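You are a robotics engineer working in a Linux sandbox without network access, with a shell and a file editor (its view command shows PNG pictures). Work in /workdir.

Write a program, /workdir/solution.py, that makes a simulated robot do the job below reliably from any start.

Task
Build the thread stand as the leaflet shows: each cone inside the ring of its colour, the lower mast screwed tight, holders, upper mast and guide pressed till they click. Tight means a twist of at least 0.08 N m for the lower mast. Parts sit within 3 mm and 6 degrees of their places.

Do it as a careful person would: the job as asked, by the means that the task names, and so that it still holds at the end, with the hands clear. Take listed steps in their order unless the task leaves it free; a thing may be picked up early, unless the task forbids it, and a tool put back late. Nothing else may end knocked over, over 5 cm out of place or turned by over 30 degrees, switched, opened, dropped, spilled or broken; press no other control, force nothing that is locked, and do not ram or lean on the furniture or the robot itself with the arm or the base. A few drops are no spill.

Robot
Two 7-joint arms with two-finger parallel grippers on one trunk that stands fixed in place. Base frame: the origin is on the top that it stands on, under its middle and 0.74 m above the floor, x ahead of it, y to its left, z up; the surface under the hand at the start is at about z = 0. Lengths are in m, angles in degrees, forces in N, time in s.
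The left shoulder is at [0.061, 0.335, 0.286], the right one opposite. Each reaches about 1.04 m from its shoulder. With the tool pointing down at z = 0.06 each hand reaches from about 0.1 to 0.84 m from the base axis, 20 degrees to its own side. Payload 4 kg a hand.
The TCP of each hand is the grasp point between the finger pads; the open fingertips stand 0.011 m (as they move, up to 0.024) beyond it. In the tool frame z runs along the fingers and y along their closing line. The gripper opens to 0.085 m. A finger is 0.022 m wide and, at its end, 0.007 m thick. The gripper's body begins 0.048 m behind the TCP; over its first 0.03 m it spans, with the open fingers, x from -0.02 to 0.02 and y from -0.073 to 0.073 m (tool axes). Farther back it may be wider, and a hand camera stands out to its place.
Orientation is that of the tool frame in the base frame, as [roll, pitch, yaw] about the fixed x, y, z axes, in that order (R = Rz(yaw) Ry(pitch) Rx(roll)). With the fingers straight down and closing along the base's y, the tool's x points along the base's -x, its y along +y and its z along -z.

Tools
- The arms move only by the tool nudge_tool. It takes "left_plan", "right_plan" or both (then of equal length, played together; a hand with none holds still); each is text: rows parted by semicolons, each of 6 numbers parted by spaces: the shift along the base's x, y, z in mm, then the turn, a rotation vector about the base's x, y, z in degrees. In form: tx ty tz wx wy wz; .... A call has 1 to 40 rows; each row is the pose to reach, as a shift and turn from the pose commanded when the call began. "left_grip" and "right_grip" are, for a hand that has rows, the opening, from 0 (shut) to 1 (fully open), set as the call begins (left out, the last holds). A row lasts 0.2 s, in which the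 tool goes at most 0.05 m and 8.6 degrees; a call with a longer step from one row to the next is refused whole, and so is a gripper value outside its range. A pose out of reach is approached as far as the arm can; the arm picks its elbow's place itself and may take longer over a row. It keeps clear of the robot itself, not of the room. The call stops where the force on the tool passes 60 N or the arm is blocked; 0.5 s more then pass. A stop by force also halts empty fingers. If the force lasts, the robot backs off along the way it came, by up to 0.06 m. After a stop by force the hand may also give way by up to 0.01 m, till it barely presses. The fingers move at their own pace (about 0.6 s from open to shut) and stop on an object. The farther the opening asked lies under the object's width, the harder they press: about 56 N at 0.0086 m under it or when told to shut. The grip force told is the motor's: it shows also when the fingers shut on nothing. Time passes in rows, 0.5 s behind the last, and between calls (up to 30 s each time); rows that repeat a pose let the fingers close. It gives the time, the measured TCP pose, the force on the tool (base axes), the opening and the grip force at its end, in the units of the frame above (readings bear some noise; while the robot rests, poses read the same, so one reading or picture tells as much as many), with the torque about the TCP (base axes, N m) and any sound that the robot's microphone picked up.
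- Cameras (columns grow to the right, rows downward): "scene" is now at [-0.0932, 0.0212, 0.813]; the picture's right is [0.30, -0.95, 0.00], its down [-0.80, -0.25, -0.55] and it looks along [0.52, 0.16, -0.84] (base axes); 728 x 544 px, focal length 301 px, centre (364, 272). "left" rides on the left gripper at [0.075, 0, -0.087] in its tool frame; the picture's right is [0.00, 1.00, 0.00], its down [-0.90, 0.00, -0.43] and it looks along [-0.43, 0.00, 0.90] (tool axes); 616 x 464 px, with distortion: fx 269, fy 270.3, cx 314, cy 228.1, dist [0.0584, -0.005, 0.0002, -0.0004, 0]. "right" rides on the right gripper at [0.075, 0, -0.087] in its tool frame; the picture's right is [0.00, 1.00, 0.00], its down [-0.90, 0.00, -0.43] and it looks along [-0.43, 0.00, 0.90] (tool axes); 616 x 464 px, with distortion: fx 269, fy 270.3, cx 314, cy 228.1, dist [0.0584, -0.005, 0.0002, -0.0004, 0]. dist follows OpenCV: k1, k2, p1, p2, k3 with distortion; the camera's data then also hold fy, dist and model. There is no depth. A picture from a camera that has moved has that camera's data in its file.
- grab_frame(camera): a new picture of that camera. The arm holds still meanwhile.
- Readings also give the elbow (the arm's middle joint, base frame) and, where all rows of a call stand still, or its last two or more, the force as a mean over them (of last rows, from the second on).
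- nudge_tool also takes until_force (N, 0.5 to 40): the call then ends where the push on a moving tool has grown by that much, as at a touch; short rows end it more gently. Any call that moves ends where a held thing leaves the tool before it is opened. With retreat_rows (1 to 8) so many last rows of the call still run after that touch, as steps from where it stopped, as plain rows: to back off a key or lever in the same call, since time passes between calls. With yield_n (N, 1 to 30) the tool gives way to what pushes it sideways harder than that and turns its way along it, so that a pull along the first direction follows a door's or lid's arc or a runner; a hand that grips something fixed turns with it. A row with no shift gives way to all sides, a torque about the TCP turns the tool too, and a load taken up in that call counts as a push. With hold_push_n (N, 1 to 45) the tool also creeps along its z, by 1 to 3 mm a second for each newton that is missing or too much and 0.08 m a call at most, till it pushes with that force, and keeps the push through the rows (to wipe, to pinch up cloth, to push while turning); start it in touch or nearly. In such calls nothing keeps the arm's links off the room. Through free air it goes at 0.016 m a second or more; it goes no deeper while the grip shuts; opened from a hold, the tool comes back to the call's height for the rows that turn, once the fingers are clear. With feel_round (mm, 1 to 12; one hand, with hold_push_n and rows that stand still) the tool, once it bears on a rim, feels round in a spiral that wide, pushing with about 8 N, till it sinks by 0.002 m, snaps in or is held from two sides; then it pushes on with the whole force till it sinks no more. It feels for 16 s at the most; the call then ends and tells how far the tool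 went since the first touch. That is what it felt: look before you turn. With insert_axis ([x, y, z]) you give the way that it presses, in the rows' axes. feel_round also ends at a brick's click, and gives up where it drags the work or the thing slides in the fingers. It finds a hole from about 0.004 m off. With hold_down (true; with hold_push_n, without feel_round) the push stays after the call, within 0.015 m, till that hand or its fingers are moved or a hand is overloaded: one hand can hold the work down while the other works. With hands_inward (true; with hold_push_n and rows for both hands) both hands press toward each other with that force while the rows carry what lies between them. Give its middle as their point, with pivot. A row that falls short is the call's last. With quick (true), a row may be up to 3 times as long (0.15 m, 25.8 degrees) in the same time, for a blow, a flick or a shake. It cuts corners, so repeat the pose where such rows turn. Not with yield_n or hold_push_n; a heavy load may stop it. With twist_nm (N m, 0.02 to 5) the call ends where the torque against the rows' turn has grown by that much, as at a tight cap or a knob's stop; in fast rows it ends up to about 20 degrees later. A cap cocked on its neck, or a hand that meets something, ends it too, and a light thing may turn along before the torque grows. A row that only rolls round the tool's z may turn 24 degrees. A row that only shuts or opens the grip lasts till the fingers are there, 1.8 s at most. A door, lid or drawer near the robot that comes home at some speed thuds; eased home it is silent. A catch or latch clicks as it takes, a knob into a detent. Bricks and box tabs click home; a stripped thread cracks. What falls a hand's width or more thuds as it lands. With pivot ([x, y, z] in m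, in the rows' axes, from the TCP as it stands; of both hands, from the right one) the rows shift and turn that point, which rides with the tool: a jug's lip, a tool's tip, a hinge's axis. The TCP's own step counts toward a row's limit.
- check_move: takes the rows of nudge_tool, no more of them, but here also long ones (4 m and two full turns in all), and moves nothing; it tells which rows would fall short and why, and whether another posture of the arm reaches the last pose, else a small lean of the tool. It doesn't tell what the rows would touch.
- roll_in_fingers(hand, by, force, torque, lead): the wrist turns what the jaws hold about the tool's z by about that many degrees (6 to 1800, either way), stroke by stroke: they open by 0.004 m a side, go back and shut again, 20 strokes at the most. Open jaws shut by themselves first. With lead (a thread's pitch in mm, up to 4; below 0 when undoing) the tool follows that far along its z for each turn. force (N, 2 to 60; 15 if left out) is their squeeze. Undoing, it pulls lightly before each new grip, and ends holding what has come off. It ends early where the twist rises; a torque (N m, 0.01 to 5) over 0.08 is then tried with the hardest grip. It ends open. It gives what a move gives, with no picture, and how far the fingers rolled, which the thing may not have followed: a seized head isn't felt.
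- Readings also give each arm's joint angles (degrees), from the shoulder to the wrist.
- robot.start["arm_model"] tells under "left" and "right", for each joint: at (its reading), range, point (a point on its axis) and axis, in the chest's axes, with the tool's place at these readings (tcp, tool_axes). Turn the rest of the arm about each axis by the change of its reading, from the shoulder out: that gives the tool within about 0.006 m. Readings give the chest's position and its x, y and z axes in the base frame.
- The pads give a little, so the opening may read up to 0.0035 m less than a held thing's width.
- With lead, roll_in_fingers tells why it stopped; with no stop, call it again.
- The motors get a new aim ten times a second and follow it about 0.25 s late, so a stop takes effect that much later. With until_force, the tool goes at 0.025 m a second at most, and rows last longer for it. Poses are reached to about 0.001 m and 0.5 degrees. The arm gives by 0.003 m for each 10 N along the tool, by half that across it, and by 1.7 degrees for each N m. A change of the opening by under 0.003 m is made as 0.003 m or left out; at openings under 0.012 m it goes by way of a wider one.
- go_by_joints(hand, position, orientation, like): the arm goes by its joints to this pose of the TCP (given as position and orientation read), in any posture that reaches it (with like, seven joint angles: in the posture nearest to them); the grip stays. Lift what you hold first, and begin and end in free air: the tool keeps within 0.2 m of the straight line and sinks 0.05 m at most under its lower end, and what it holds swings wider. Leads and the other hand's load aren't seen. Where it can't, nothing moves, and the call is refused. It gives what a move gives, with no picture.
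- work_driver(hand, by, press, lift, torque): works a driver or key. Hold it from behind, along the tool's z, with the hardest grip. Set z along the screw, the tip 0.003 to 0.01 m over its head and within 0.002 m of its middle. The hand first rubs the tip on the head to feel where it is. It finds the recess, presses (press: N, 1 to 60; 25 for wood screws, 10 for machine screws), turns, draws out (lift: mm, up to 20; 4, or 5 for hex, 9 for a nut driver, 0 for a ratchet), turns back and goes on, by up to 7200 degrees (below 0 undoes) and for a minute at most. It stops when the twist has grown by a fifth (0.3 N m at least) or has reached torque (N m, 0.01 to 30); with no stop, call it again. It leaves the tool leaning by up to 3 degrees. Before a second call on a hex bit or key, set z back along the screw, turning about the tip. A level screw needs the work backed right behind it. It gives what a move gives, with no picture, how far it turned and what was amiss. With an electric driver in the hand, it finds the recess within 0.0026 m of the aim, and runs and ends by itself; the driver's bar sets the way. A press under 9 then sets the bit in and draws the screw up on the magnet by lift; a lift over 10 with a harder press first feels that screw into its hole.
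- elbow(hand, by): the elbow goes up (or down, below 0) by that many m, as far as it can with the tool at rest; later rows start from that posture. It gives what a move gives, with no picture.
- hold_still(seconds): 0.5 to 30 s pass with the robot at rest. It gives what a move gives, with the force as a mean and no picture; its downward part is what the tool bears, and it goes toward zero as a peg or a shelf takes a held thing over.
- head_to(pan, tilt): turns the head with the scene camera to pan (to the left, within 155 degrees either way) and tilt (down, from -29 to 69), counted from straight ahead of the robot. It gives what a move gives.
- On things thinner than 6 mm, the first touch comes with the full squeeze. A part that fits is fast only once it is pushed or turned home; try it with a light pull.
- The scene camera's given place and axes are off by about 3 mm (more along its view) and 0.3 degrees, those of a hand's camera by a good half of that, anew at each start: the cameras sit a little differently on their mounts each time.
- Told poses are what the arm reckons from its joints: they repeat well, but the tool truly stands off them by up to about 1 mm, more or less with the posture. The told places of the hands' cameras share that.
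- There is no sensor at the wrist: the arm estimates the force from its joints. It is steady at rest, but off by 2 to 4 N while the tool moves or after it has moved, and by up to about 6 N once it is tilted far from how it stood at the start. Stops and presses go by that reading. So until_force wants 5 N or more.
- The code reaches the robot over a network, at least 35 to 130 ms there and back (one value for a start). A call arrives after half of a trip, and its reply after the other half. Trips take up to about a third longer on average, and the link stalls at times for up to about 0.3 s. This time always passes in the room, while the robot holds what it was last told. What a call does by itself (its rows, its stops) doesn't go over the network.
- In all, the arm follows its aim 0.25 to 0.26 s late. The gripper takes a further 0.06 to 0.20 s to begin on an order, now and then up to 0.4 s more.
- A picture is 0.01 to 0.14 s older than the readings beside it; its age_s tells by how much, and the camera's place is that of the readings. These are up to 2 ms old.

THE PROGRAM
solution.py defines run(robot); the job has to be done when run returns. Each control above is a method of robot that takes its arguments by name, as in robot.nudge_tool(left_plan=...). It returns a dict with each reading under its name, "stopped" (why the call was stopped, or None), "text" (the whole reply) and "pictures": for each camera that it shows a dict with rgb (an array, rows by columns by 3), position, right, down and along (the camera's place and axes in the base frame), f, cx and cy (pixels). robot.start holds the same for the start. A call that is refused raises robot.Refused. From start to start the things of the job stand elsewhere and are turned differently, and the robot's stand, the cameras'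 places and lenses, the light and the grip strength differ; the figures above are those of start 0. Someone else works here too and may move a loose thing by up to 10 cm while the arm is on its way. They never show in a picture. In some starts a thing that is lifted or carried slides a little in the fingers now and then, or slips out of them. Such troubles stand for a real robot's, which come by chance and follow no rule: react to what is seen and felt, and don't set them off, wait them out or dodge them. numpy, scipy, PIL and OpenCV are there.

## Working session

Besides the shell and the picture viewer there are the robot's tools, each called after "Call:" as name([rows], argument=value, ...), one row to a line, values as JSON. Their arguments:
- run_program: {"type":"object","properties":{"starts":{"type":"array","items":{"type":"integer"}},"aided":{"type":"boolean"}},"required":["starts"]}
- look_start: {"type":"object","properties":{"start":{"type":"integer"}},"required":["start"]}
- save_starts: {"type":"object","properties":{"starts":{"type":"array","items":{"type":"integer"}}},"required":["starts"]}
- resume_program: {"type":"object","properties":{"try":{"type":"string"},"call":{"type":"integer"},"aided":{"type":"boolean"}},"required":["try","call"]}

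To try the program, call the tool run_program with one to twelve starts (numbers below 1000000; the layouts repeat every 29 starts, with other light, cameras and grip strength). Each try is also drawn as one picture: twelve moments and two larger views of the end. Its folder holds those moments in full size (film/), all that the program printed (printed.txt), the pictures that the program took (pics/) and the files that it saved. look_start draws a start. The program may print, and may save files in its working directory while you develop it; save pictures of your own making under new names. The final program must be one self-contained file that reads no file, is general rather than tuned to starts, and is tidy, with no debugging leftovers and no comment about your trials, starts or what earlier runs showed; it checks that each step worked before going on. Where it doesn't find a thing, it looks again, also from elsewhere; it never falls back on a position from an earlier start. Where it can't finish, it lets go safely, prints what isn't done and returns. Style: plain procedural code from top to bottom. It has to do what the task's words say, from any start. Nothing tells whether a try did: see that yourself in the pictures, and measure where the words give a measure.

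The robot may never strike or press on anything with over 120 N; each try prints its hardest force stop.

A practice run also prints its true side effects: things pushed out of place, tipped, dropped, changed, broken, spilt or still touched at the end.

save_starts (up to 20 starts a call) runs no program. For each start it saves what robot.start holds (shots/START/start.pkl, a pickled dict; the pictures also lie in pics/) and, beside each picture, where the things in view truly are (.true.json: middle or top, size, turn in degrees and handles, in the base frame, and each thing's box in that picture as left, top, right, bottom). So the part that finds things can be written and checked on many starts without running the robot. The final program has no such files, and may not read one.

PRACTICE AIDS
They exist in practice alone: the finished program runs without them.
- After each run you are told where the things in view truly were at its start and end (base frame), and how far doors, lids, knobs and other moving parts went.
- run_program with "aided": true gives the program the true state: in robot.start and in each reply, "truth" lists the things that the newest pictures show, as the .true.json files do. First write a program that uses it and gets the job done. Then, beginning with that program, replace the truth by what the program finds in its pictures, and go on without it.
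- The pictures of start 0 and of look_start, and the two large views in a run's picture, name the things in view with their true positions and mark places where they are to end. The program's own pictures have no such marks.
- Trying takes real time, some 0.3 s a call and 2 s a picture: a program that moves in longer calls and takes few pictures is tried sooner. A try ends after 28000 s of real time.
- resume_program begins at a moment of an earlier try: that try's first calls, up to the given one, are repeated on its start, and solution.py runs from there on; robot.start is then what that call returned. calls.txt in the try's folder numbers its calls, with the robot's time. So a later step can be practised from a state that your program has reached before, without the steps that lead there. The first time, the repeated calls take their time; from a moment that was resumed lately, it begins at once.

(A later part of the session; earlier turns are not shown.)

```bash
cd /workdir; cat src/f_survey.py; cat src/dev_log.py; cat dev.py
```

```text
# ---------------------------------------------------------------- looking about

CAMERA_AT = np.array([0.075, 0.0, -0.087])
CAMERA_VIEW = unit([-0.21, 0.0, 0.98])
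HIGH_VIEWS, CLOSE_VIEWS = (0.33, 0.37), (0.14, 0.18, 0.23, 0.28, 0.33)
WORK_CENTRE = np.array([0.35, 0.0, 0.0])


def view_poses(hand, point, heights, facing=None):
    """Poses that have the point in the middle of the camera's free view, the best first."""
    lean, yaw, height = lattice(np.arange(-32.0, 29, 10), np.arange(0.0, 360, 15), heights).T
    q = np.column_stack([0 * yaw, 0 * yaw, height, yaw, lean, 0 * yaw])
    camera, sight = frame(q) @ CAMERA_AT, frame(q) @ CAMERA_VIEW
    q[:, :2] = (point - camera + sight * ((height + camera[:, 2] - point[2]) / sight[:, 2])[:, None])[:, :2]
    cost = abs(lean + 12) / 20 + abs(posture(hand, q)[2]) / 150 + 10 * (height - heights[0])
    if facing is not None:
        cost += abs(wrap(yaw - facing, 180)) / 40
    good = np.minimum(slack(hand, q, FULL_OPENING), 0.002 * roll_spare(hand, q)) > 0.012
    good &= np.sign(S["arm"][hand]["shoulder"][1]) * bearing(q[:, :3] - S["arm"][hand]["shoulder"]) > -90
    order = [k for k in np.argsort(cost) if good[k]]
    return q[order], cost[order]


def look_over(points, facings, heights):
    """Takes a picture over each point, with the hand that stands best for it."""
    plans = {hand: [] for hand in HANDS}
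    for point, facing in zip(points, facings):
        options = {hand: view_poses(hand, point, heights, facing) for hand in HANDS}
        options = {hand: option for hand, option in options.items() if len(option[0])}
        if options:
            hand = min(options, key=lambda h: options[h][1][0] + 0.5 * np.linalg.norm(point - S["arm"][h]["shoulder"])
                       + 10 * dazzled(S["robot"].start["pictures"][h]))
            plans[hand].append(options[hand][0])
    views = []
    for hand in sorted(HANDS, key=lambda h: S["parked"][h]):
        side = 1 if hand == "left" else -1
        for poses in sorted(plans[hand], key=lambda q: -side * bearing(q[0, :3] - S["arm"][hand]["shoulder"])):
            use(hand, poses[0, :3])
            if any(travel(hand, q, FULL_OPENING) for q in poses[:12:3]):
                views.append(snap(hand))
    return views


def look_both_ways(point):
    """Each hand that reaches over the point takes two pictures of it, half a turn apart."""
    views = []
    for hand in sorted(HANDS, key=lambda h: S["parked"][h]):
        poses, cost = view_poses(hand, point, HIGH_VIEWS)
        if len(poses):
            use(hand, point)
            pairs = cost[:, None] + cost - abs(wrap(poses[:, None, 3] - poses[:, 3])) / 20
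            for k in np.unravel_index(pairs.argmin(), pairs.shape):
                if travel(hand, poses[k], FULL_OPENING):
                    views.append(snap(hand))
    return views


def look_round(centre, radius, count, heights=HIGH_VIEWS):
    angles = bearing(centre) + (np.arange(count) + 0.5) * 360 / count
    return look_over([centre + radius * heading(angle) for angle in angles], angles, heights)


def look_closely(things):
    """Takes close pictures of each thing from four sides."""
    sides = [(middle_of(thing), bearing(middle_of(thing) if upright(thing) else thing["axis"]) + turn)
             for thing in things for turn in (45, 135, 225, 315)]
    return look_over([point + 0.05 * heading(side) for point, side in sides], [side for _, side in sides], CLOSE_VIEWS)


def look_for_base():
    """Finds the base with the head's camera, turning the head if need be; returns the pictures."""
    pan, tilt = S["robot"].start["head pan, tilt"]
    views = []
    for turn in (0, 35, -35):
        if abs(S["reading"]["head pan, tilt"][0] - pan - turn) > 2:
            command("head_to", pan=pan + turn, tilt=tilt)
        views.append(snap("scene"))
        base = find_base(views, WORK_CENTRE, 0.6)
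        if base:
            break
    else:
        views += look_round(WORK_CENTRE, 0.25, 6)
        base = find_base(views, WORK_CENTRE, 0.6)
    if not base:
        raise Trouble("the base is not to be seen")
    S["base"] = base
    return views


def is_plain(thing, earlier):
    """Whether a thing that was found needs no closer look: it shows well, and stands on the table where it stood."""
    stayed = not earlier or any(same_sort(thing, was) and np.linalg.norm(thing["foot"] - was["foot"]) < 0.01
                                for was in earlier)
    stands = tilt_of(thing) < TRUE_TO and not floor_under(thing["foot"])
    return thing["likeness"] > 0.5 and (thing["kind"] == "block" or stayed and stands)


def survey(steps):
    """Finds the base and the loose parts for these steps, and maps what else stands about."""
    wanted = [{"kind": "block"}] + [sort_of(*step) for step in steps]
    kind, places = steps[0][0], [k for kind, k in steps if kind == steps[0][0]]
    earlier = [thing for thing in S["things"] if "place" not in thing and thing["kind"] != "base"]
    for hand in HANDS:
        park(hand)
    views = look_for_base()
    centre = S["base"]["foot"]
    views += look_over([centre], [bearing(centre)], HIGH_VIEWS) if S["stood"] else look_both_ways(centre)
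    views += look_round(centre, 0.33, 6)
    S["base"] = find_base(views, centre, 0.15) or S["base"]
    if not S["stood"]:
        calibrate(views)
    inspected, known, fallen, rings = [], [], [], [(0.18, 5), (0.52, 10)]
    for rounds_left in range(6, -1, -1):
        stand = [S["base"]] + built_parts(S["base"])
        S["things"] = list(stand)
        seated = [part_on_seat(sort_of(kind, j), k, views_on(seat_for(kind, k), views)[0][:3] or views[:1])
                  for k in places for j in (places if kind == "cone" else [k])]
        found, doubts = find_things(views, wanted, known, seated + fallen + [tried(thing, views) for thing in earlier])
        S["things"] += found
        map_room(views, anew=True)
        known = [thing for thing in found if is_plain(thing, earlier)]
        S["stood"] = S["stood"] or [thing["foot"] for thing in stand + known + S["leaflets"]]
        missing = sorts_among([sort for sort in less(wanted, found) if sort["kind"] != "block"])
        unsure = []
        spots, doubts = ([thing for thing in things if may_be_there(thing)][:2]
                         for things in (strange_spots(views) if missing else [], doubts))
        for thing in [thing for thing in found if not is_plain(thing, earlier)] + spots + doubts:
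            if rounds_left and all(np.linalg.norm((middle_of(thing) - point)[:2]) > 0.035 for point in inspected):
                inspected.append(middle_of(thing))
                unsure.append(thing)
        if unsure:
            views += look_closely(unsure)
            for thing in unsure:
                own_sort = [sort for sort in sorts_among(wanted[1:]) if same_sort(sort, thing)]
                for sort in missing if thing["kind"] == "spot" else own_sort:
                    fallen.append(find_fallen(sort, middle_of(thing), views_on(thing, views)[0][:4], stand + known))
        elif rings and missing and rounds_left:
            views += look_round(centre, *rings.pop(0))
        else:
            break


def locate(thing, views, reach=0.006, others=()):
    """Fits a known thing anew to fresh pictures; False if they don't bear it out."""
    others = [other for other in S["things"] if other is not thing and other["kind"] != "block"] + list(others)
    fitted = fit_on_table(thing, views, others, reach, 0.002 if "on" in thing else 0.0001)
    match, points = edge_match(fitted, views[-1], others)
    if match < 0.33 or points < 25:
        return False
    thing.update(fitted)
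    if "on" in thing:
        thing["foot"][2] = max(thing["foot"][2], SEAT[thing["kind"]][0])
    return True


def locate_stand(view, others=()):
    """Fits the base anew to a picture and moves the parts on it along; False if it isn't seen."""
    base = S["base"]
    hiding = built_parts(base) + list(others)
    fitted = fit_on_table(base, [view], hiding, 0.004)
    if edge_match(fitted, view, hiding)[0] < 0.45:
        fitted = find_base([view], base["foot"], 0.15)
    if fitted:
        base.update(fitted)
        for part in S["things"]:
            if "entry" in part:
                part.update(seat_of(base, part["kind"], part["place"]))
    return bool(fitted)


def in_plain_sight(thing, view):
    """Whether the view's line of sight to a thing passes clear of the leaflets and the arms."""
    sight = view["position"] + np.linspace(0.1, 1, 40)[:, None] * (middle_of(thing) - view["position"])
    rods = [rod for hand in HANDS if hand != view["camera"] for rod in arm_rods(hand)] + fixed_rods()[:2]
    return min(rod_gap(sight, rods).min() - 0.02, leaflet_gap(sight).min()) > 0


def check_unmoved(views, but):
    """Raises Trouble if a picture shows bare table where a thing should be; once for each place."""
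    for thing in S["things"]:
        doubted = any(np.linalg.norm(thing["foot"] - point) < 0.005 for point in S["doubted"])
        if doubted or thing is but or thing["kind"] in ("base", "block", "lower") or "entry" in thing:
            continue
        for view in views:
            bare = body_share(thing, view, view["bare"] * view["class"]["lit"])
            if bare > 0.55 and edge_match(thing, view)[0] < 0.25 and in_plain_sight(thing, view):
                S["doubted"].append(thing["foot"])
                raise Trouble("the %s is no longer where it was" % thing["kind"])

import resource,time,traceback,pickle,builtins
_L=open('log.txt','w');_T={'truth':[]}
_NAMES={'cup':'cone cup','holder':'cone holder','lower':'lower mast','upper':'upper mast','guide':'thread guide','cone':'thread cone','base':'stand base','block':'peg block'}
def log(*a):
    _L.write('%4.0f #%d '%(S['reading']['time_s'],_T.get('n',0))+' '.join(str(x) for x in a)+'\n');_L.flush()
def print(*a):
    if isinstance(a[-1],(ValueError,IndexError)): log('CAUGHT',traceback.format_exc())
    log('PRINT',*a);builtins.print('%.0f'%S['reading']['time_s'],*a)
def _mm(v,n=0): return '['+' '.join('%.*f'%(n,1000*x) for x in v)+']'
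def _q(q): return _mm(q[:3])+'('+' '.join('%.0f'%x for x in q[3:])+')'
def _err(t):
    c=[x for x in _T['truth'] if (t.get('colour','')+' '+_NAMES[t['kind']]).strip() in x['name'] and 'size' in x]
    if not c: return '-'
    m=middle_of(t)
    if t['kind']=='guide': c=[{**x,'centre':np.array(x['centre'])-0.015*heading(x['yaw']-90)} for x in c]
    x=min(c,key=lambda x:np.linalg.norm(m-x['centre']));d=m-x['centre']
    yaw={'base':wrap(t['yaw']-x['yaw']+90),'guide':wrap(t['yaw']-x['yaw']+90,120),'holder':wrap(t['yaw']-x['yaw'],60)}.get(t['kind'])
    return 'e'+_mm(d[:2] if t['kind'] in('base','block') else d,1)+(' y%.0f'%yaw if yaw is not None else '')+(' tilt %.0f/%.0f'%(np.degrees(np.arccos(min(t['axis'][2],1))),x['tilt']) if x['tilt'] or t['axis'][2]<0.9997 else '')
class _Robot:
    def __init__(s,r): s.r=r;s.start=r.start;s.Refused=r.Refused
    def __getattr__(s,name):
        def call(**k):
            try: rep=getattr(s.r,name)(**k)
            except s.Refused as e:
                log('REFUSED',name,str(e)[:200]);raise
            finally: _T['n']=_T.get('n',0)+1
            if name=='grab_frame': _T['truth']=rep.get('truth',[]);_T['pics']=_T.get('pics',-1)+1
            st=rep.get('stopped')
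            if rep.get('heard') or st and 'force on the tool changed' not in st or name=='roll_in_fingers': log('   *',name,str(st)[:150],rep.get('heard') or '',rep.get('fingers rolled') or '')
            return rep
        return call
def _wrap(name,after,before=None):
    f=globals()[name]
    def g(*a,**k):
        b=before(*a,**k) if before else None
        t0=time.process_time();r=f(*a,**k);_T['cpu']=time.process_time()-t0
        try: after(r,b,*a,**k)
        except Exception: log('logfail',name,traceback.format_exc()[-200:])
        return r
    globals()[name]=g
def _survey(r,b,wanted):
    log('SURVEY cpu %.0f'%_T['cpu'],'MB',resource.getrusage(0).ru_maxrss//1024,len(S['things'])-1-len(S['built']),'of',len(wanted)+1,'leaflets',len(S['leaflets']),[(t['kind'],round(t['likeness'],2),_mm(t['foot']),'' if upright(t) else 'lying') for t in S['things'] if t.get('likeness',1)<0.55 or not upright(t)])
    _T['w']=_T.get('w',0)+1
    pickle.dump({k:(S[k].astype(np.float16) if k=='room' else S[k]) for k in('things','room','ground','mount','leaflets','built')},open('world%d.pkl'%_T['w'],'wb'))
_wrap('survey',_survey)
_wrap('look_closely',lambda r,b,things:log('  close looks',[(t['kind'],round(t.get('likeness',0),2),_mm(t['foot'])) for t in things],len(r)))
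_wrap('travel',lambda r,b,hand,*a,**k:(S['reading'][hand+'_joint angles'][5]<8 or abs(S['reading'][hand+'_joint angles'][4])>130) and log('  WRIST',hand,r,S['reading'][hand+'_joint angles'],_q(pose_of(hand))))
_wrap('plan_next',lambda r,b:log('PLAN',r[0]['kind'],r[1],r[2],_q(r[3][0]),'seat' if 'entry' in r[4] else _mm(r[4]['foot'])+('' if upright(r[4]) else 'lying'),'cpu %.0f'%_T['cpu'] if _T['cpu']>3 else ''))
def _loc(r,b,t,views,reach=0.006,*a,**k):
    if reach!=0.004: log('  locate',t['kind'],r,'%.2f'%edge_match(t,views[-1])[0],'d'+_mm(t['foot']-b,1),_err(t))
_wrap('locate',_loc,lambda t,*a,**k:t['foot'].copy())
def _hold(r,b,view):
    t=held_thing(*view['tool']);h=S['held']
    log('  hold %.2f'%edge_match(t,view)[0],'w%.1f'%(1000*opening(h['hand'])),'F%.0f'%S['reading'][h['hand']+'_finger_force'],'d'+_mm((h['foot']-b['foot'])[::2],1),'%.1f'%np.degrees(np.cross(b['axis'],h['axis'])[1]),_err(t))
def _prehold(v):
    _T.setdefault('holds',[]).append({'pic':_T['pics'],'held':{k:(dict(x) if k=='thing' else x) for k,x in S['held'].items()},'tool':v['tool'],'width':opening(v['camera']),'mount':dict(S['mount']),'truth':_err(held_thing(*v['tool']))})
    _T['holds'][-1]['held']['thing'].pop('on',0)
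    pickle.dump(_T['holds'],open('holds.pkl','wb'));return dict(S['held'])
_wrap('see_hold',_hold,_prehold)
_wrap('locate_stand',lambda r,b,view,others=():log('  stand',r,'%.2f'%edge_match(S['base'],view,built_parts(S['base'])+list(others))[0],'d'+_mm((S['base']['foot']-b[0])[:2],1),'%.1f'%wrap(S['base']['yaw']-b[1]),_err(S['base'])),lambda *a:(S['base']['foot'].copy(),S['base']['yaw']))
_wrap('sink',lambda r,b,hand,q:log('  sink %.1f'%(1000*r),'off',_mm((pose_of(hand)-q)[:2],1),'lean %.1f'%q[4]))
_wrap('press',lambda r,b,hand,q,*a,**k:log('  press %.1f'%(1000*(pose_of(hand)[2]-q[2])),S['sounds'],'F%.0f'%S['reading'][hand+'_force'][2]))
_wrap('part_on_seat',lambda r,b,sort,k,views:(len(views)==1 or r['likeness']>0.3) and log('  SEATED',r['kind'],k,'%.2f h%.1f t%.0f'%(r['likeness'],1000*(r['foot'][2]-SEAT[r['kind']][0]),np.degrees(np.arccos(min(1,r['axis'][2])))),is_home(r),'truth',_err(seat_of(S['base'],r['kind'],k))))
_run=run
def run(robot):
    try: _run(_Robot(robot))
    except Exception:
        log('CRASH',traceback.format_exc());raise
import sys,glob,json,time,pickle,os
sys.path.insert(0,'/workdir')
import cam
from mont import mont
for f in ['a_head','b_arm','c_room','d1_camera','d2_fit','d3_find','d4_fallen','e_grasp','f_survey','g_job']:
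    if os.path.exists('/workdir/src/%s.py'%f): exec(compile(open('/workdir/src/%s.py'%f).read(),f,'exec'))
np.set_printoptions(precision=4,suppress=True,linewidth=170)
def reset(start=3):
    S.clear();st=pickle.load(open('/workdir/shots/%d/start.pkl'%(start%29),'rb'))
    S.update(reading=dict(st),mount={c:np.zeros(6) for c in HANDS+('scene',)},things=[],built=[],shunned=[],leaflets=[],held=None,sounds='');S['table colours']={c:[] for c in CAMERAS};read_arm_model(st)
CA=np.array([[0,1,0],[-0.902,0,-0.431],[-0.431,0,0.902]])
def load_view(path,width=0.0853):
    c=cam.load(path);name=path[:-4].split('_')[-1]
    if name in HANDS:
        A=np.array([c['right'],c['down'],c['along']]);axes=Rotation.from_matrix(A.T@CA).as_matrix()
        S['reading'][name+'_position']=c['position']-axes@[0.075,0,-0.087]
        S['reading'][name+'_orientation']=Rotation.from_matrix(axes).as_euler('xyz',degrees=True);S['reading'][name+'_gripper_width']=width
    v=make_view(name,c);v['rgb']=np.asarray(c['rgb'],np.float32);v['path']=path;return v
def pics(run): return [f for f in sorted(glob.glob(run+'/pics/*.png'),key=lambda f:int(f.split('/')[-1].split('_')[0])) if not f.split('/')[-1].startswith('000')]
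def bgr(v): return v['rgb'][:,:,::-1].astype(np.uint8).copy()
PAL={'table':(0,90,140),'grey':(160,160,160),'dark':(-100,-100,-100),'red':(0,0,255),'blue':(255,0,0),'yellow':(0,255,255),'teal':(255,255,0),'mat':(0,140,0),'wood':(140,0,100)}
def classes(v):
    im=sum(v['class'][k][...,None]*np.array(c) for k,c in PAL.items())*v['open'][...,None]
    return np.clip(im,0,255).astype(np.uint8)
def draw(v,things,box=None,s=4,others=(),gain=1.2):
    pts=[outline(t,v,others)[1] for t in things];pts=np.vstack(pts) if pts else np.zeros((0,2))
    if box is None:
        c=pixels(v,things[0]['foot']+things[0]['axis']*length_of(things[0]['kind'])/2);h=int(464/s)
        box=(int(np.clip(c[0]-h/2,0,616-h)),int(np.clip(c[1]-h/2,0,464-h)),h,h)
    im=cam.crop({'rgb':v['rgb']},*box,s,0,None,gain)
    for p in pts:
        x,y=int((p[0]-box[0]+.5)*s),int((p[1]-box[1]+.5)*s)
        if 0<=x<im.shape[1]-1 and 0<=y<im.shape[0]-1: im[y:y+2,x:x+2]=(0,255,0)
    return im
def sheet(ims,out,cols):
    h=max(i.shape[0] for i in ims);w=max(i.shape[1] for i in ims)
    ims=[np.pad(i,((0,h-i.shape[0]),(0,w-i.shape[1]),(0,0))) for i in ims]
    while len(ims)%cols: ims.append(ims[0]*0)
    cv2.imwrite(out,np.vstack([np.hstack(ims[k:k+cols]) for k in range(0,len(ims),cols)]))
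def T(kind,x,y,z=0,yaw=0,axis=UP,**k): return dict(kind=kind,foot=np.array([x,y,z],float),axis=unit(axis),yaw=yaw,**k)
```

View /workdir/runs/032_start2927/film.png

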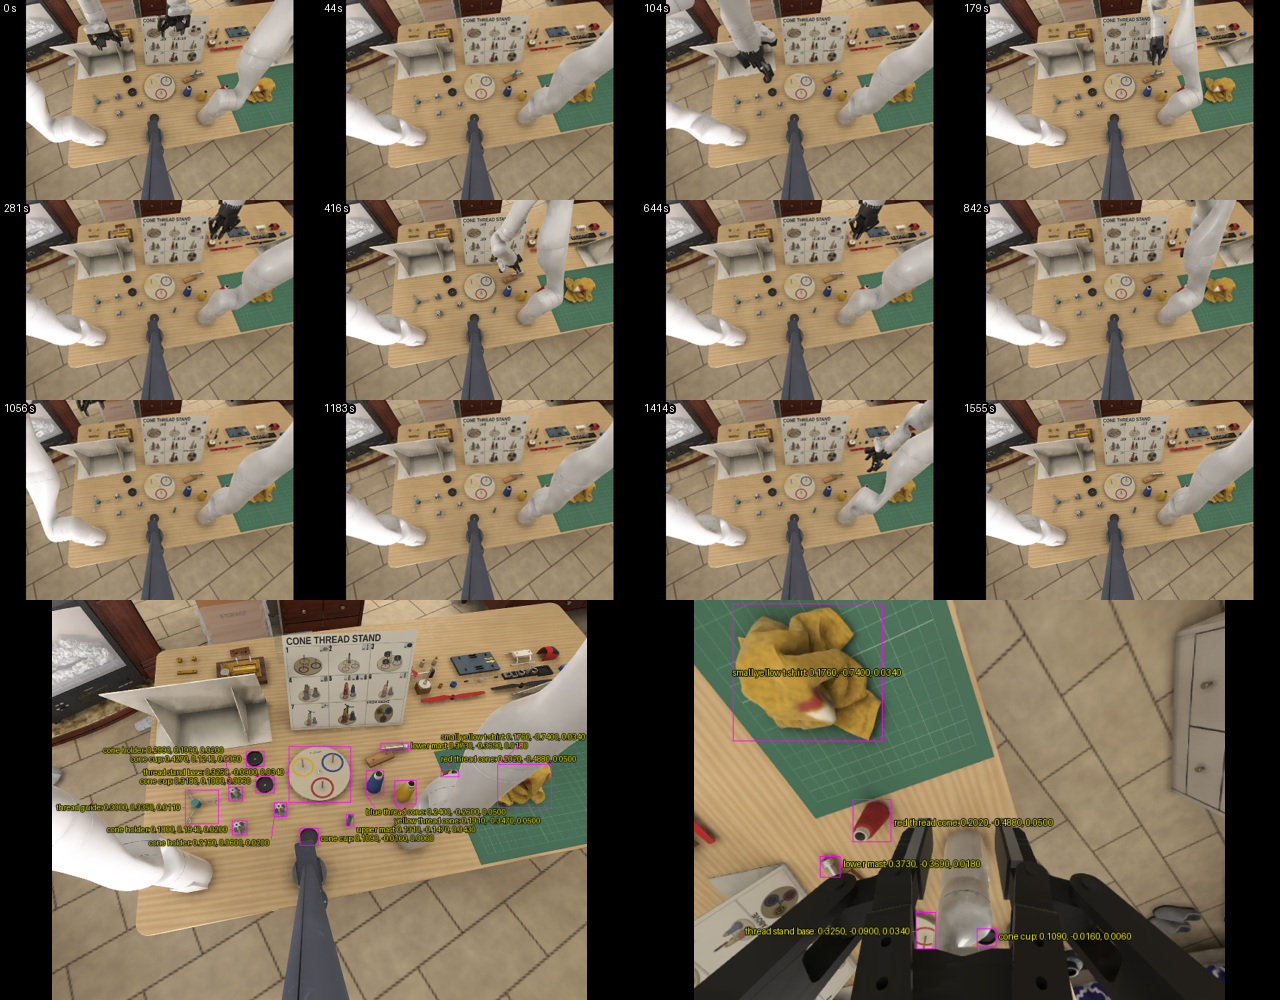

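View /workdir/runs/033_start2927/pics/091_right.png

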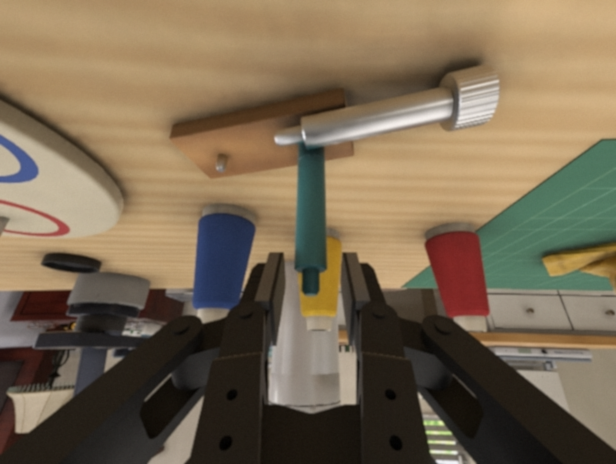

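```bash
cd /workdir; cat src/a_head.py; cat src/c_room.py
```

```text
"""Builds the three-cone thread stand: lower mast, cups, holders, cones, upper mast, guide."""
import itertools

import cv2
import numpy as np
from scipy import ndimage
from scipy.optimize import least_squares
from scipy.spatial.transform import Rotation

HANDS = ("left", "right")
CAMERAS = (*HANDS, "scene")
UP = np.array([0.0, 0.0, 1.0])
FULL_OPENING = 0.085

# The kit, in metres. A profile lists (radius, height) along a part's axis from its foot.
BASE_RADIUS, BASE_TOP = 0.106, 0.016
RING_CIRCLE, RING_OUTER, RING_INNER = 0.060, 0.0388, 0.0314
SPINDLE_TOP, STUD_TOP = 0.068, 0.028
ARM_HEIGHT = 0.005
COLOURS = ("red", "blue", "yellow")
PROFILE = {
    "cup": [(0.0287, 0.0), (0.0287, 0.012)],
    "holder": [(0.0205, 0.0), (0.0195, 0.003), (0.0157, 0.0345), (0.0115, 0.040)],
    "cone": [(0.0249, 0.0), (0.0259, 0.009), (0.0186, 0.0808), (0.0132, 0.0868), (0.0116, 0.0994)],
    "lower": [(0.012, 0.0), (0.012, 0.0156), (0.0075, 0.0156), (0.0075, 0.0845), (0.004, 0.0845), (0.004, 0.0972),
              (0.0025, 0.0987)],
    "upper": [(0.0074, 0.0), (0.0074, 0.0742), (0.004, 0.0742), (0.004, 0.0842), (0.0027, 0.0858)],
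    "guide": [(0.0125, 0.0), (0.0125, 0.0224)],
}
BORE = {"cup": [(0.0264, 0.012), (0.0264, 0.0034), (0.0033, 0.0034), (0.0033, 0.0)],
        "holder": [(0.0032, 0.040), (0.0032, 0.0)], "cone": [(0.0094, 0.0994), (0.0215, 0.0)]}
BLOCK_SIZE = np.array([0.100, 0.040, 0.012])
# A leaflet on its easel as prisms (half length, corners across and up): plate, board, the part with the struts.
EASEL = ((0.21, ((-0.0965, -0.01), (0.0965, -0.01), (0.0965, 0.003), (-0.0965, 0.003))),
         (0.21, ((-0.0965, 0.0), (-0.090, 0.0), (0.058, 0.262), (0.053, 0.265))),
         (0.135, ((-0.090, 0.0), (0.092, 0.0), (0.025, 0.21))))
# The height of a fitted part's foot, and how far above that the part first meets what it goes onto.
SEAT = {"lower": (0.016, 0.012), "cup": (0.016, 0.051), "holder": (0.0195, 0.048), "cone": (0.020, 0.047),
        "upper": (0.101, 0.014), "guide": (0.176, 0.011)}
# A part that tilts by less than this many degrees stands true.
TRUE_TO = 4.5

# What the program knows while it runs: readings, aims, things seen, the map of the room.
S = {}


class Trouble(Exception):
    """A step did not work."""


def unit(v):
    v = np.asarray(v, float)
    return v / (np.linalg.norm(v, axis=-1, keepdims=True) + 1e-12)


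def wrap(angle, period=360.0):
    return (angle + period / 2) % period - period / 2


def heading(angle):
    a = np.radians(angle)
    return np.stack([np.cos(a), np.sin(a), 0 * a], -1)


def bearing(v):
    return np.degrees(np.arctan2(v[..., 1], v[..., 0]))


def turn_matrix(vector):
    return Rotation.from_rotvec(vector, degrees=True).as_matrix()


def turn_vector(matrix):
    return Rotation.from_matrix(matrix).as_rotvec(degrees=True)


# ---------------------------------------------------------------- what the hand must keep clear of

TALLEST, HIGH = 0.27, 0.36
CELL = 0.01
GRID_LOW = np.array([-0.5, -1.2, 0.005])
GRID_SHAPE = (170, 240, 32)


def radius_at(kind, height):
    radii, heights = np.array(PROFILE[kind]).T
    return np.interp(height, heights, radii)


def length_of(kind):
    return PROFILE[kind][-1][1] if kind in PROFILE else 0.0


def middle_of(thing):
    return thing["foot"] + thing["axis"] * length_of(thing["kind"]) / 2


def axes_of(thing):
    """The thing's own axes as columns: it is turned to its yaw, then tipped straight over onto its axis."""
    x, z = heading(thing["yaw"]), thing["axis"]
    x = unit(x - (x @ z) * (z + UP) / (1.000001 + z[2]))
    return np.column_stack([x, np.cross(z, x), z])


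def yaw_of(axis, mark):
    """The yaw of a thing with this axis whose own x points along the mark."""
    return float(bearing(mark - mark[2] * (axis + UP) / (1.000001 + axis[2])))


def tilt_of(thing):
    return float(np.degrees(np.arccos(np.clip(thing["axis"][2], -1, 1))))


def spindle(base, k):
    """The foot of a spindle, counted round the base from the red ring."""
    return base["foot"] + RING_CIRCLE * heading(base["yaw"] + 120 * k) + BASE_TOP * UP


def floor_under(point, margin=0.0):
    """The height of what is under a point: the base or the table."""
    return BASE_TOP * (np.linalg.norm((point - S["base"]["foot"])[:2]) < BASE_RADIUS + margin)


def sort_of(kind, k):
    return {"kind": kind, **({"colour": COLOURS[k]} if kind == "cone" else {})}


def seat_of(base, kind, k):
    """A part as it sits on the base when fitted; its entry is how far above that it first meets the stand."""
    height, entry = SEAT[kind]
    foot = spindle(base, k) if kind in ("cup", "holder", "cone") else base["foot"] + BASE_TOP * UP
    return {**sort_of(kind, k), "foot": foot + (height - BASE_TOP) * UP, "axis": UP, "yaw": base["yaw"],
            "entry": entry, "place": k}


def seat_for(kind, k):
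    """A part's seat, with the things of the stand that it goes onto."""
    seat = seat_of(S["base"], kind, k)
    under = [part for part in S["things"]
             if "entry" in part and np.linalg.norm((part["foot"] - seat["foot"])[:2]) < 0.01]
    return {**seat, "on": [S["base"]] + under}


def itself(thing):
    """A thing and what it is threaded on: what a hand that takes it need not keep clear of."""
    return [thing, *thing.get("on", [])]


def built_parts(base):
    return [seat_of(base, kind, k) for kind, k in S["built"]]


def rods_of(thing):
    """A thing as flat-ended rods (from, to, radius)."""
    foot, axis, kind = thing["foot"], thing["axis"], thing["kind"]
    if kind == "base":
        return [(foot, foot + BASE_TOP * UP, BASE_RADIUS), (foot, foot + STUD_TOP * UP, 0.004)] + [
            (spindle(thing, k), spindle(thing, k) + (SPINDLE_TOP - BASE_TOP) * UP, 0.003) for k in range(3)]
    if kind == "block":
        along = heading(thing["yaw"])
        pegs = [foot + side * 0.028 * along for side in (-1, 1)]
        return [(foot + t * along, foot + t * along + 0.012 * UP, 0.022) for t in np.linspace(-0.034, 0.034, 5)] + [
            (peg, peg + 0.022 * UP, 0.004) for peg in pegs]
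    rods = [(foot + z0 * axis, foot + z1 * axis, max(r0, r1))
            for (r0, z0), (r1, z1) in zip(PROFILE[kind][:-1], PROFILE[kind][1:]) if z1 > z0]
    if kind == "guide":
        hub = foot + ARM_HEIGHT * axis
        rods += [(hub, hub + 0.067 * axes_of(thing) @ heading(120 * k), 0.004) for k in range(3)]
    return rods


def rod_gap(points, rods, near=0.08):
    """Distance of each point to the nearest rod, of those that come this near to the points."""
    gap = np.full(points.shape[:-1], 1.0)
    low, high = points.reshape(-1, 3).min(0), points.reshape(-1, 3).max(0)
    for a, b, radius in rods:
        if np.any(np.minimum(a, b) - radius - near > high) or np.any(np.maximum(a, b) + radius + near < low):
            continue
        d = points - (a + b) / 2
        along = d @ unit(b - a)
        side = np.sqrt(np.maximum(np.einsum("...i,...i", d, d) - along ** 2, 0)) - radius
        end = abs(along) - np.linalg.norm(b - a) / 2
        gap = np.minimum(gap, np.hypot(np.maximum(side, 0), np.maximum(end, 0)) + np.minimum(np.maximum(side, end), 0))
    return gap


def leaflet_gap(points):
    gap = np.full(points.shape[:-1], 1.0)
    for leaflet in S["leaflets"]:
        offsets = points - leaflet["foot"]
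        along, across = abs(offsets @ heading(leaflet["yaw"])), offsets @ heading(leaflet["yaw"] + 90)
        if np.min(np.maximum(along - 0.21, abs(across) - 0.0965)) > 0.15:
            continue
        for half, corners in EASEL:
            sides = [(a, unit([b[1] - a[1], a[0] - b[0]])) for a, b in zip(corners, corners[1:] + corners[:1])]
            out = np.maximum.reduce([(across - a[0]) * n[0] + (points[..., 2] - a[1]) * n[1] for a, n in sides]
                                    + [points[..., 2] - corners[-1][1]])
            gap = np.minimum(gap, np.hypot(np.maximum(out, 0), np.maximum(along - half, 0))
                             + np.minimum(np.maximum(out, along - half), 0))
    return gap


def map_gap(points):
    """Distance of each point to the leaflets and, less a margin, to all that is not known to be free."""
    index = (points.reshape(-1, 3) - GRID_LOW) / CELL
    over = np.maximum(index[:, 2] - GRID_SHAPE[2] + 1, 0) * CELL
    gap = ndimage.map_coordinates(S["room"], index.T, order=1, mode="nearest") + 0.7 * over - 0.003
    return np.minimum(gap.reshape(points.shape[:-1]), leaflet_gap(points))


def beyond_table(points):
    """How far each point lies outside what is sure to be table: the span of all that was seen standing on it."""
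    ways = heading(np.arange(0, 360, 5)).T
    feet = np.array(S["stood"] + [arm["shoulder"] for arm in S["arm"].values()])
    return (points @ ways - (feet @ ways).max(0)).max(-1)


def ground_gap(points):
    """Distance of each point to where the table is not known to be bare."""
    gap = ndimage.map_coordinates(S["ground"], ((points - GRID_LOW) / CELL)[:, :2].T, order=1, mode="nearest")
    return np.minimum(gap, leaflet_gap(points * [1, 1, 0]))


def high_pose(hand, swing, reach=0.3):
    place = S["arm"][hand]["shoulder"] + reach * heading(swing)
    return np.array([place[0], place[1], HIGH, swing, 0, 0])


def parking_pose(hand):
    return high_pose(hand, 110 if hand == "left" else -110, 0.27)


def fixed_rods():
    """The head's post and the arms' columns."""
    return [(np.zeros(3), 0.1 * UP, 0.052), (np.array([-0.06, 0, 0.1]), np.array([0.075, 0, 0.1]), 0.026),
            (np.array([0.0, 0, 0.1]), np.array([-0.08, 0, 0.9]), 0.025)] + [
        (S["arm"][hand]["shoulder"] * [1, 1, 0], S["arm"][hand]["shoulder"] + 0.05 * UP, 0.05) for hand in HANDS]


def arm_rods(hand, as_is=True):
    """An arm as it stands, or as it will stand when parked."""
    shoulder, (tcp, axes) = S["arm"][hand]["shoulder"], measured(hand)
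    elbow = np.array(S["reading"][hand + "_elbow"])
    if not as_is:
        q = parking_pose(hand)
        tcp, axes, elbow = q[:3], frame(q), posture(hand, q)[0]
    wrist = tcp - 0.31 * axes[:, 2]
    return [(shoulder, elbow + 0.12 * (elbow - shoulder), 0.055), (elbow, wrist + 0.12 * (wrist - elbow), 0.055),
            (wrist, tcp + 0.02 * axes[:, 2], 0.09)]


def slack(hand, q, width, skip=(), load=None, as_is=False):
    """For each pose, the room to spare between the arm and all else (below 0: too near or out of reach)."""
    q = np.asarray(q, float)
    balls = hand_balls(width)
    if load is not None:
        balls = np.vstack([balls, load])
    elbow, wrist, _, spare = posture(hand, q)
    points = q[..., None, :3] + np.einsum("...ij,bj->...bi", frame(q), balls[:, :3])
    radius, wanted = balls[:, 3], balls[:, 4]
    rods = [rod for thing in S["things"] if not any(thing is other for other in skip) for rod in rods_of(thing)]
    shoulder = S["arm"][hand]["shoulder"]
    body = fixed_rods() + arm_rods(HANDS[hand == "left"], as_is)
    gap = np.minimum(np.minimum(rod_gap(points, rods), map_gap(points)) - wanted, rod_gap(points, body) - 0.01) - radius
    gap = np.minimum(gap, np.where(wanted > 0.003, points[..., 2] - radius - wanted, 1)).min(-1)
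    t = np.linspace(0, 1, 6)[:, None]
    links = np.concatenate([wrist[..., None, :] * (1 - t) + elbow[..., None, :] * t,
                            elbow[..., None, :] * (1 - t[1:4]) + shoulder * t[1:4]], -2)
    body = [rod for rod in body if np.linalg.norm(rod[1] - shoulder) > 0.06]
    gap = np.minimum(gap, np.minimum(rod_gap(links, body) - 0.06, map_gap(links) - 0.067).min(-1))
    return np.minimum(gap, 0.002 * spare)


def roll_spare(hand, q):
    return 166 - abs(posture(hand, np.asarray(q, float))[2])


def rolled(hand):
    """The present angle of the arm's last joint, counted like a posture's roll."""
    return S["arm"][hand]["roll sign"] * S["reading"][hand + "_joint angles"][6]


def path_slack(hand, points, width, skip=(), load=None):
    """The least room to spare on a path, excused near its ends as far as the ends themselves lack it."""
    path = subdivide(points, 0.02, 10)
    roll = np.unwrap(posture(hand, path)[2], period=360)
    roll += rolled(hand) - roll[0]
    if np.any(abs(roll) > max(168, abs(roll[0]) + 3)) or abs(roll[-1]) > 168:
        return -1.0
    room = slack(hand, path, width, skip, load, as_is=True)
    travelled = np.r_[0, np.cumsum(np.linalg.norm(np.diff(path * [1, 1, 1, 0.002, 0.002, 0.002], axis=0), axis=1))]
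    wanted = np.minimum.reduce([0.012 + 0 * room, room[0] - 0.003 + 0.15 * travelled,
                                room[-1] - 0.003 + 0.15 * (travelled[-1] - travelled)])
    return float((room - wanted).min())


def routes(hand, start, goal):
    """Ways from one pose to another, the plain ones first."""
    shoulder = S["arm"][hand]["shoulder"]
    rng = np.random.default_rng(0)
    ends = [np.r_[goal[:3], start[3] + wrap(goal[3] - start[3]) + lap, goal[4:]] for lap in (0, 360, -360)]
    ends = [end for end in ends if abs(end[3] - start[3]) < 520]
    a, b = start[:3] - shoulder, goal[:3] - shoulder
    for end in ends:
        yield [start, end]
    lowest = max(start[2], goal[2])
    for height in [lowest] + [h for h in (0.09, 0.13, 0.17, 0.21, 0.25, 0.30, 0.35, 0.41) if h > lowest + 0.015]:
        for end in ends:
            first, last = np.r_[start[:2], height, start[3:]], np.r_[end[:2], height, end[3:]]
            yield [start, first, last, end]
            t = np.linspace(0, 1, 6)[1:-1]
            for bulge in (0.0, 0.1, -0.1):
                reach = np.hypot(*a[:2]) * (1 - t) + np.hypot(*b[:2]) * t + bulge * np.sin(np.pi * t)
                arc = first + t[:, None] * (last - first)
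                arc[:, :2] = (shoulder + reach[:, None] * heading(bearing(a) * (1 - t) + bearing(b) * t))[:, :2]
                yield [start, first, *arc, last, end]
    for _ in range(400):
        end = ends[rng.integers(len(ends))]
        side = rng.uniform(min(bearing(a), bearing(b)) - 30, max(bearing(a), bearing(b)) + 30)
        middle = (shoulder + rng.uniform(0.25, 0.6) * heading(side))[:2]
        height = rng.uniform(0.18, 0.42)
        yield [start, raised(start, rng.uniform(0, max(height - start[2], 0))),
               np.r_[middle, height, start[3], start[4:] * rng.integers(2)],
               np.r_[middle, height, end[3], end[4:] * rng.integers(2)],
               raised(end, rng.uniform(0, max(height - end[2], 0))), end]


def find_route(hand, goal, width, skip=(), load=None, then=()):
    """A clear way to the goal that the robot can go, and on through the poses of `then`; or None."""
    start, refusals = pose_of(hand), 0
    for points in routes(hand, start, np.asarray(goal, float)):
        if path_slack(hand, points, width, skip, load) < 0:
            continue
        points = [b for a, b in zip(points[:-1], points[1:]) if np.any(abs(b - a) > 1e-6)] or points[-1:]
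        onward = [np.r_[q[:3], points[-1][3] + wrap(q[3] - points[-1][3]), q[4:]] for q in then]
        if in_reach(hand, points + onward):
            return points
        refusals += 1
        if refusals >= 3:
            break
    return None


def lift_elbow(hand):
    top = posture(hand, pose_of(hand))[0][2]
    if S["reading"][hand + "_elbow"][2] < top - 0.04:
        command("elbow", hand, by=float(top - S["reading"][hand + "_elbow"][2]))


def travel(hand, goal, width=None, skip=(), load=None, then=()):
    """Goes to the goal through free air; False if there is no way."""
    points = find_route(hand, goal, max(opening(hand), width or 0), skip, load, then)
    if points is None:
        return False
    reply = follow(hand, points, width)
    if reply["stopped"]:
        raise Trouble("the %s hand was stopped on its way: %s" % (hand, reply["stopped"]))
    if np.linalg.norm(measured(hand)[0] - goal[:3]) > 0.01:
        raise Trouble("the %s hand fell short" % hand)
    return True


def swing_to(hand, goal):
    """Rises over everything, then goes by the joints into the plain posture with the elbow up."""
    arm, here = S["arm"][hand], pose_of(hand)
    if here[2] < HIGH - 0.015:
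        out = here[:3] - arm["shoulder"]
        roll = posture(hand, here)[2] + np.clip(rolled(hand), -120, 120) - rolled(hand)
        lifted = [high_pose(hand, bearing(out) + aside, np.clip(np.hypot(*out[:2]), 0.27, far)) + [0, 0, 0, roll, 0, 0]
                  for aside in (0, 20, -20, 45, -45) for far in (0.55, 0.42)]
        if not any(slack(hand, q, opening(hand), as_is=True) > 0 and travel(hand, q) for q in lifted):
            raise Trouble("the %s hand finds no way up" % hand)
    swing = bearing(goal[:3] - arm["shoulder"])
    for _ in range(3):
        try:
            reply = command("go_by_joints", hand, position=goal[:3].tolist(),
                            like=[float(arm["swing sign"] * swing), -5, 0, 105, 0, 80, 0],
                            orientation=Rotation.from_matrix(frame(goal)).as_euler("xyz", degrees=True).tolist())
        except S["robot"].Refused:
            travel(hand, high_pose(hand, (bearing(pose_of(hand)[:3] - arm["shoulder"]) + swing) / 2))
            continue
        if reply["stopped"]:
            raise Trouble("the %s arm was stopped on its way: %s" % (hand, reply["stopped"]))
        return
    if not travel(hand, goal):
        raise Trouble("the %s arm finds no way round" % hand)


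def park(hand):
    """Puts an arm out of the way, high up beside the robot."""
    if not S["parked"][hand]:
        swing_to(hand, parking_pose(hand))
        S["parked"][hand] = True


def use(hand, toward):
    """Clears the other arm away and readies this one for work at a point."""
    park(HANDS[hand == "left"])
    joints = S["reading"][hand + "_joint angles"]
    if S["parked"][hand] or abs(joints[0]) > 160 or abs(joints[2]) > 100 or abs(joints[4]) > 135 or joints[5] < 0:
        S["parked"][hand] = False
        swing = bearing(toward - S["arm"][hand]["shoulder"])
        limits = (-55, 120) if hand == "left" else (-120, 55)
        swing_to(hand, high_pose(hand, np.clip(swing, *limits)))
    lift_elbow(hand)
```

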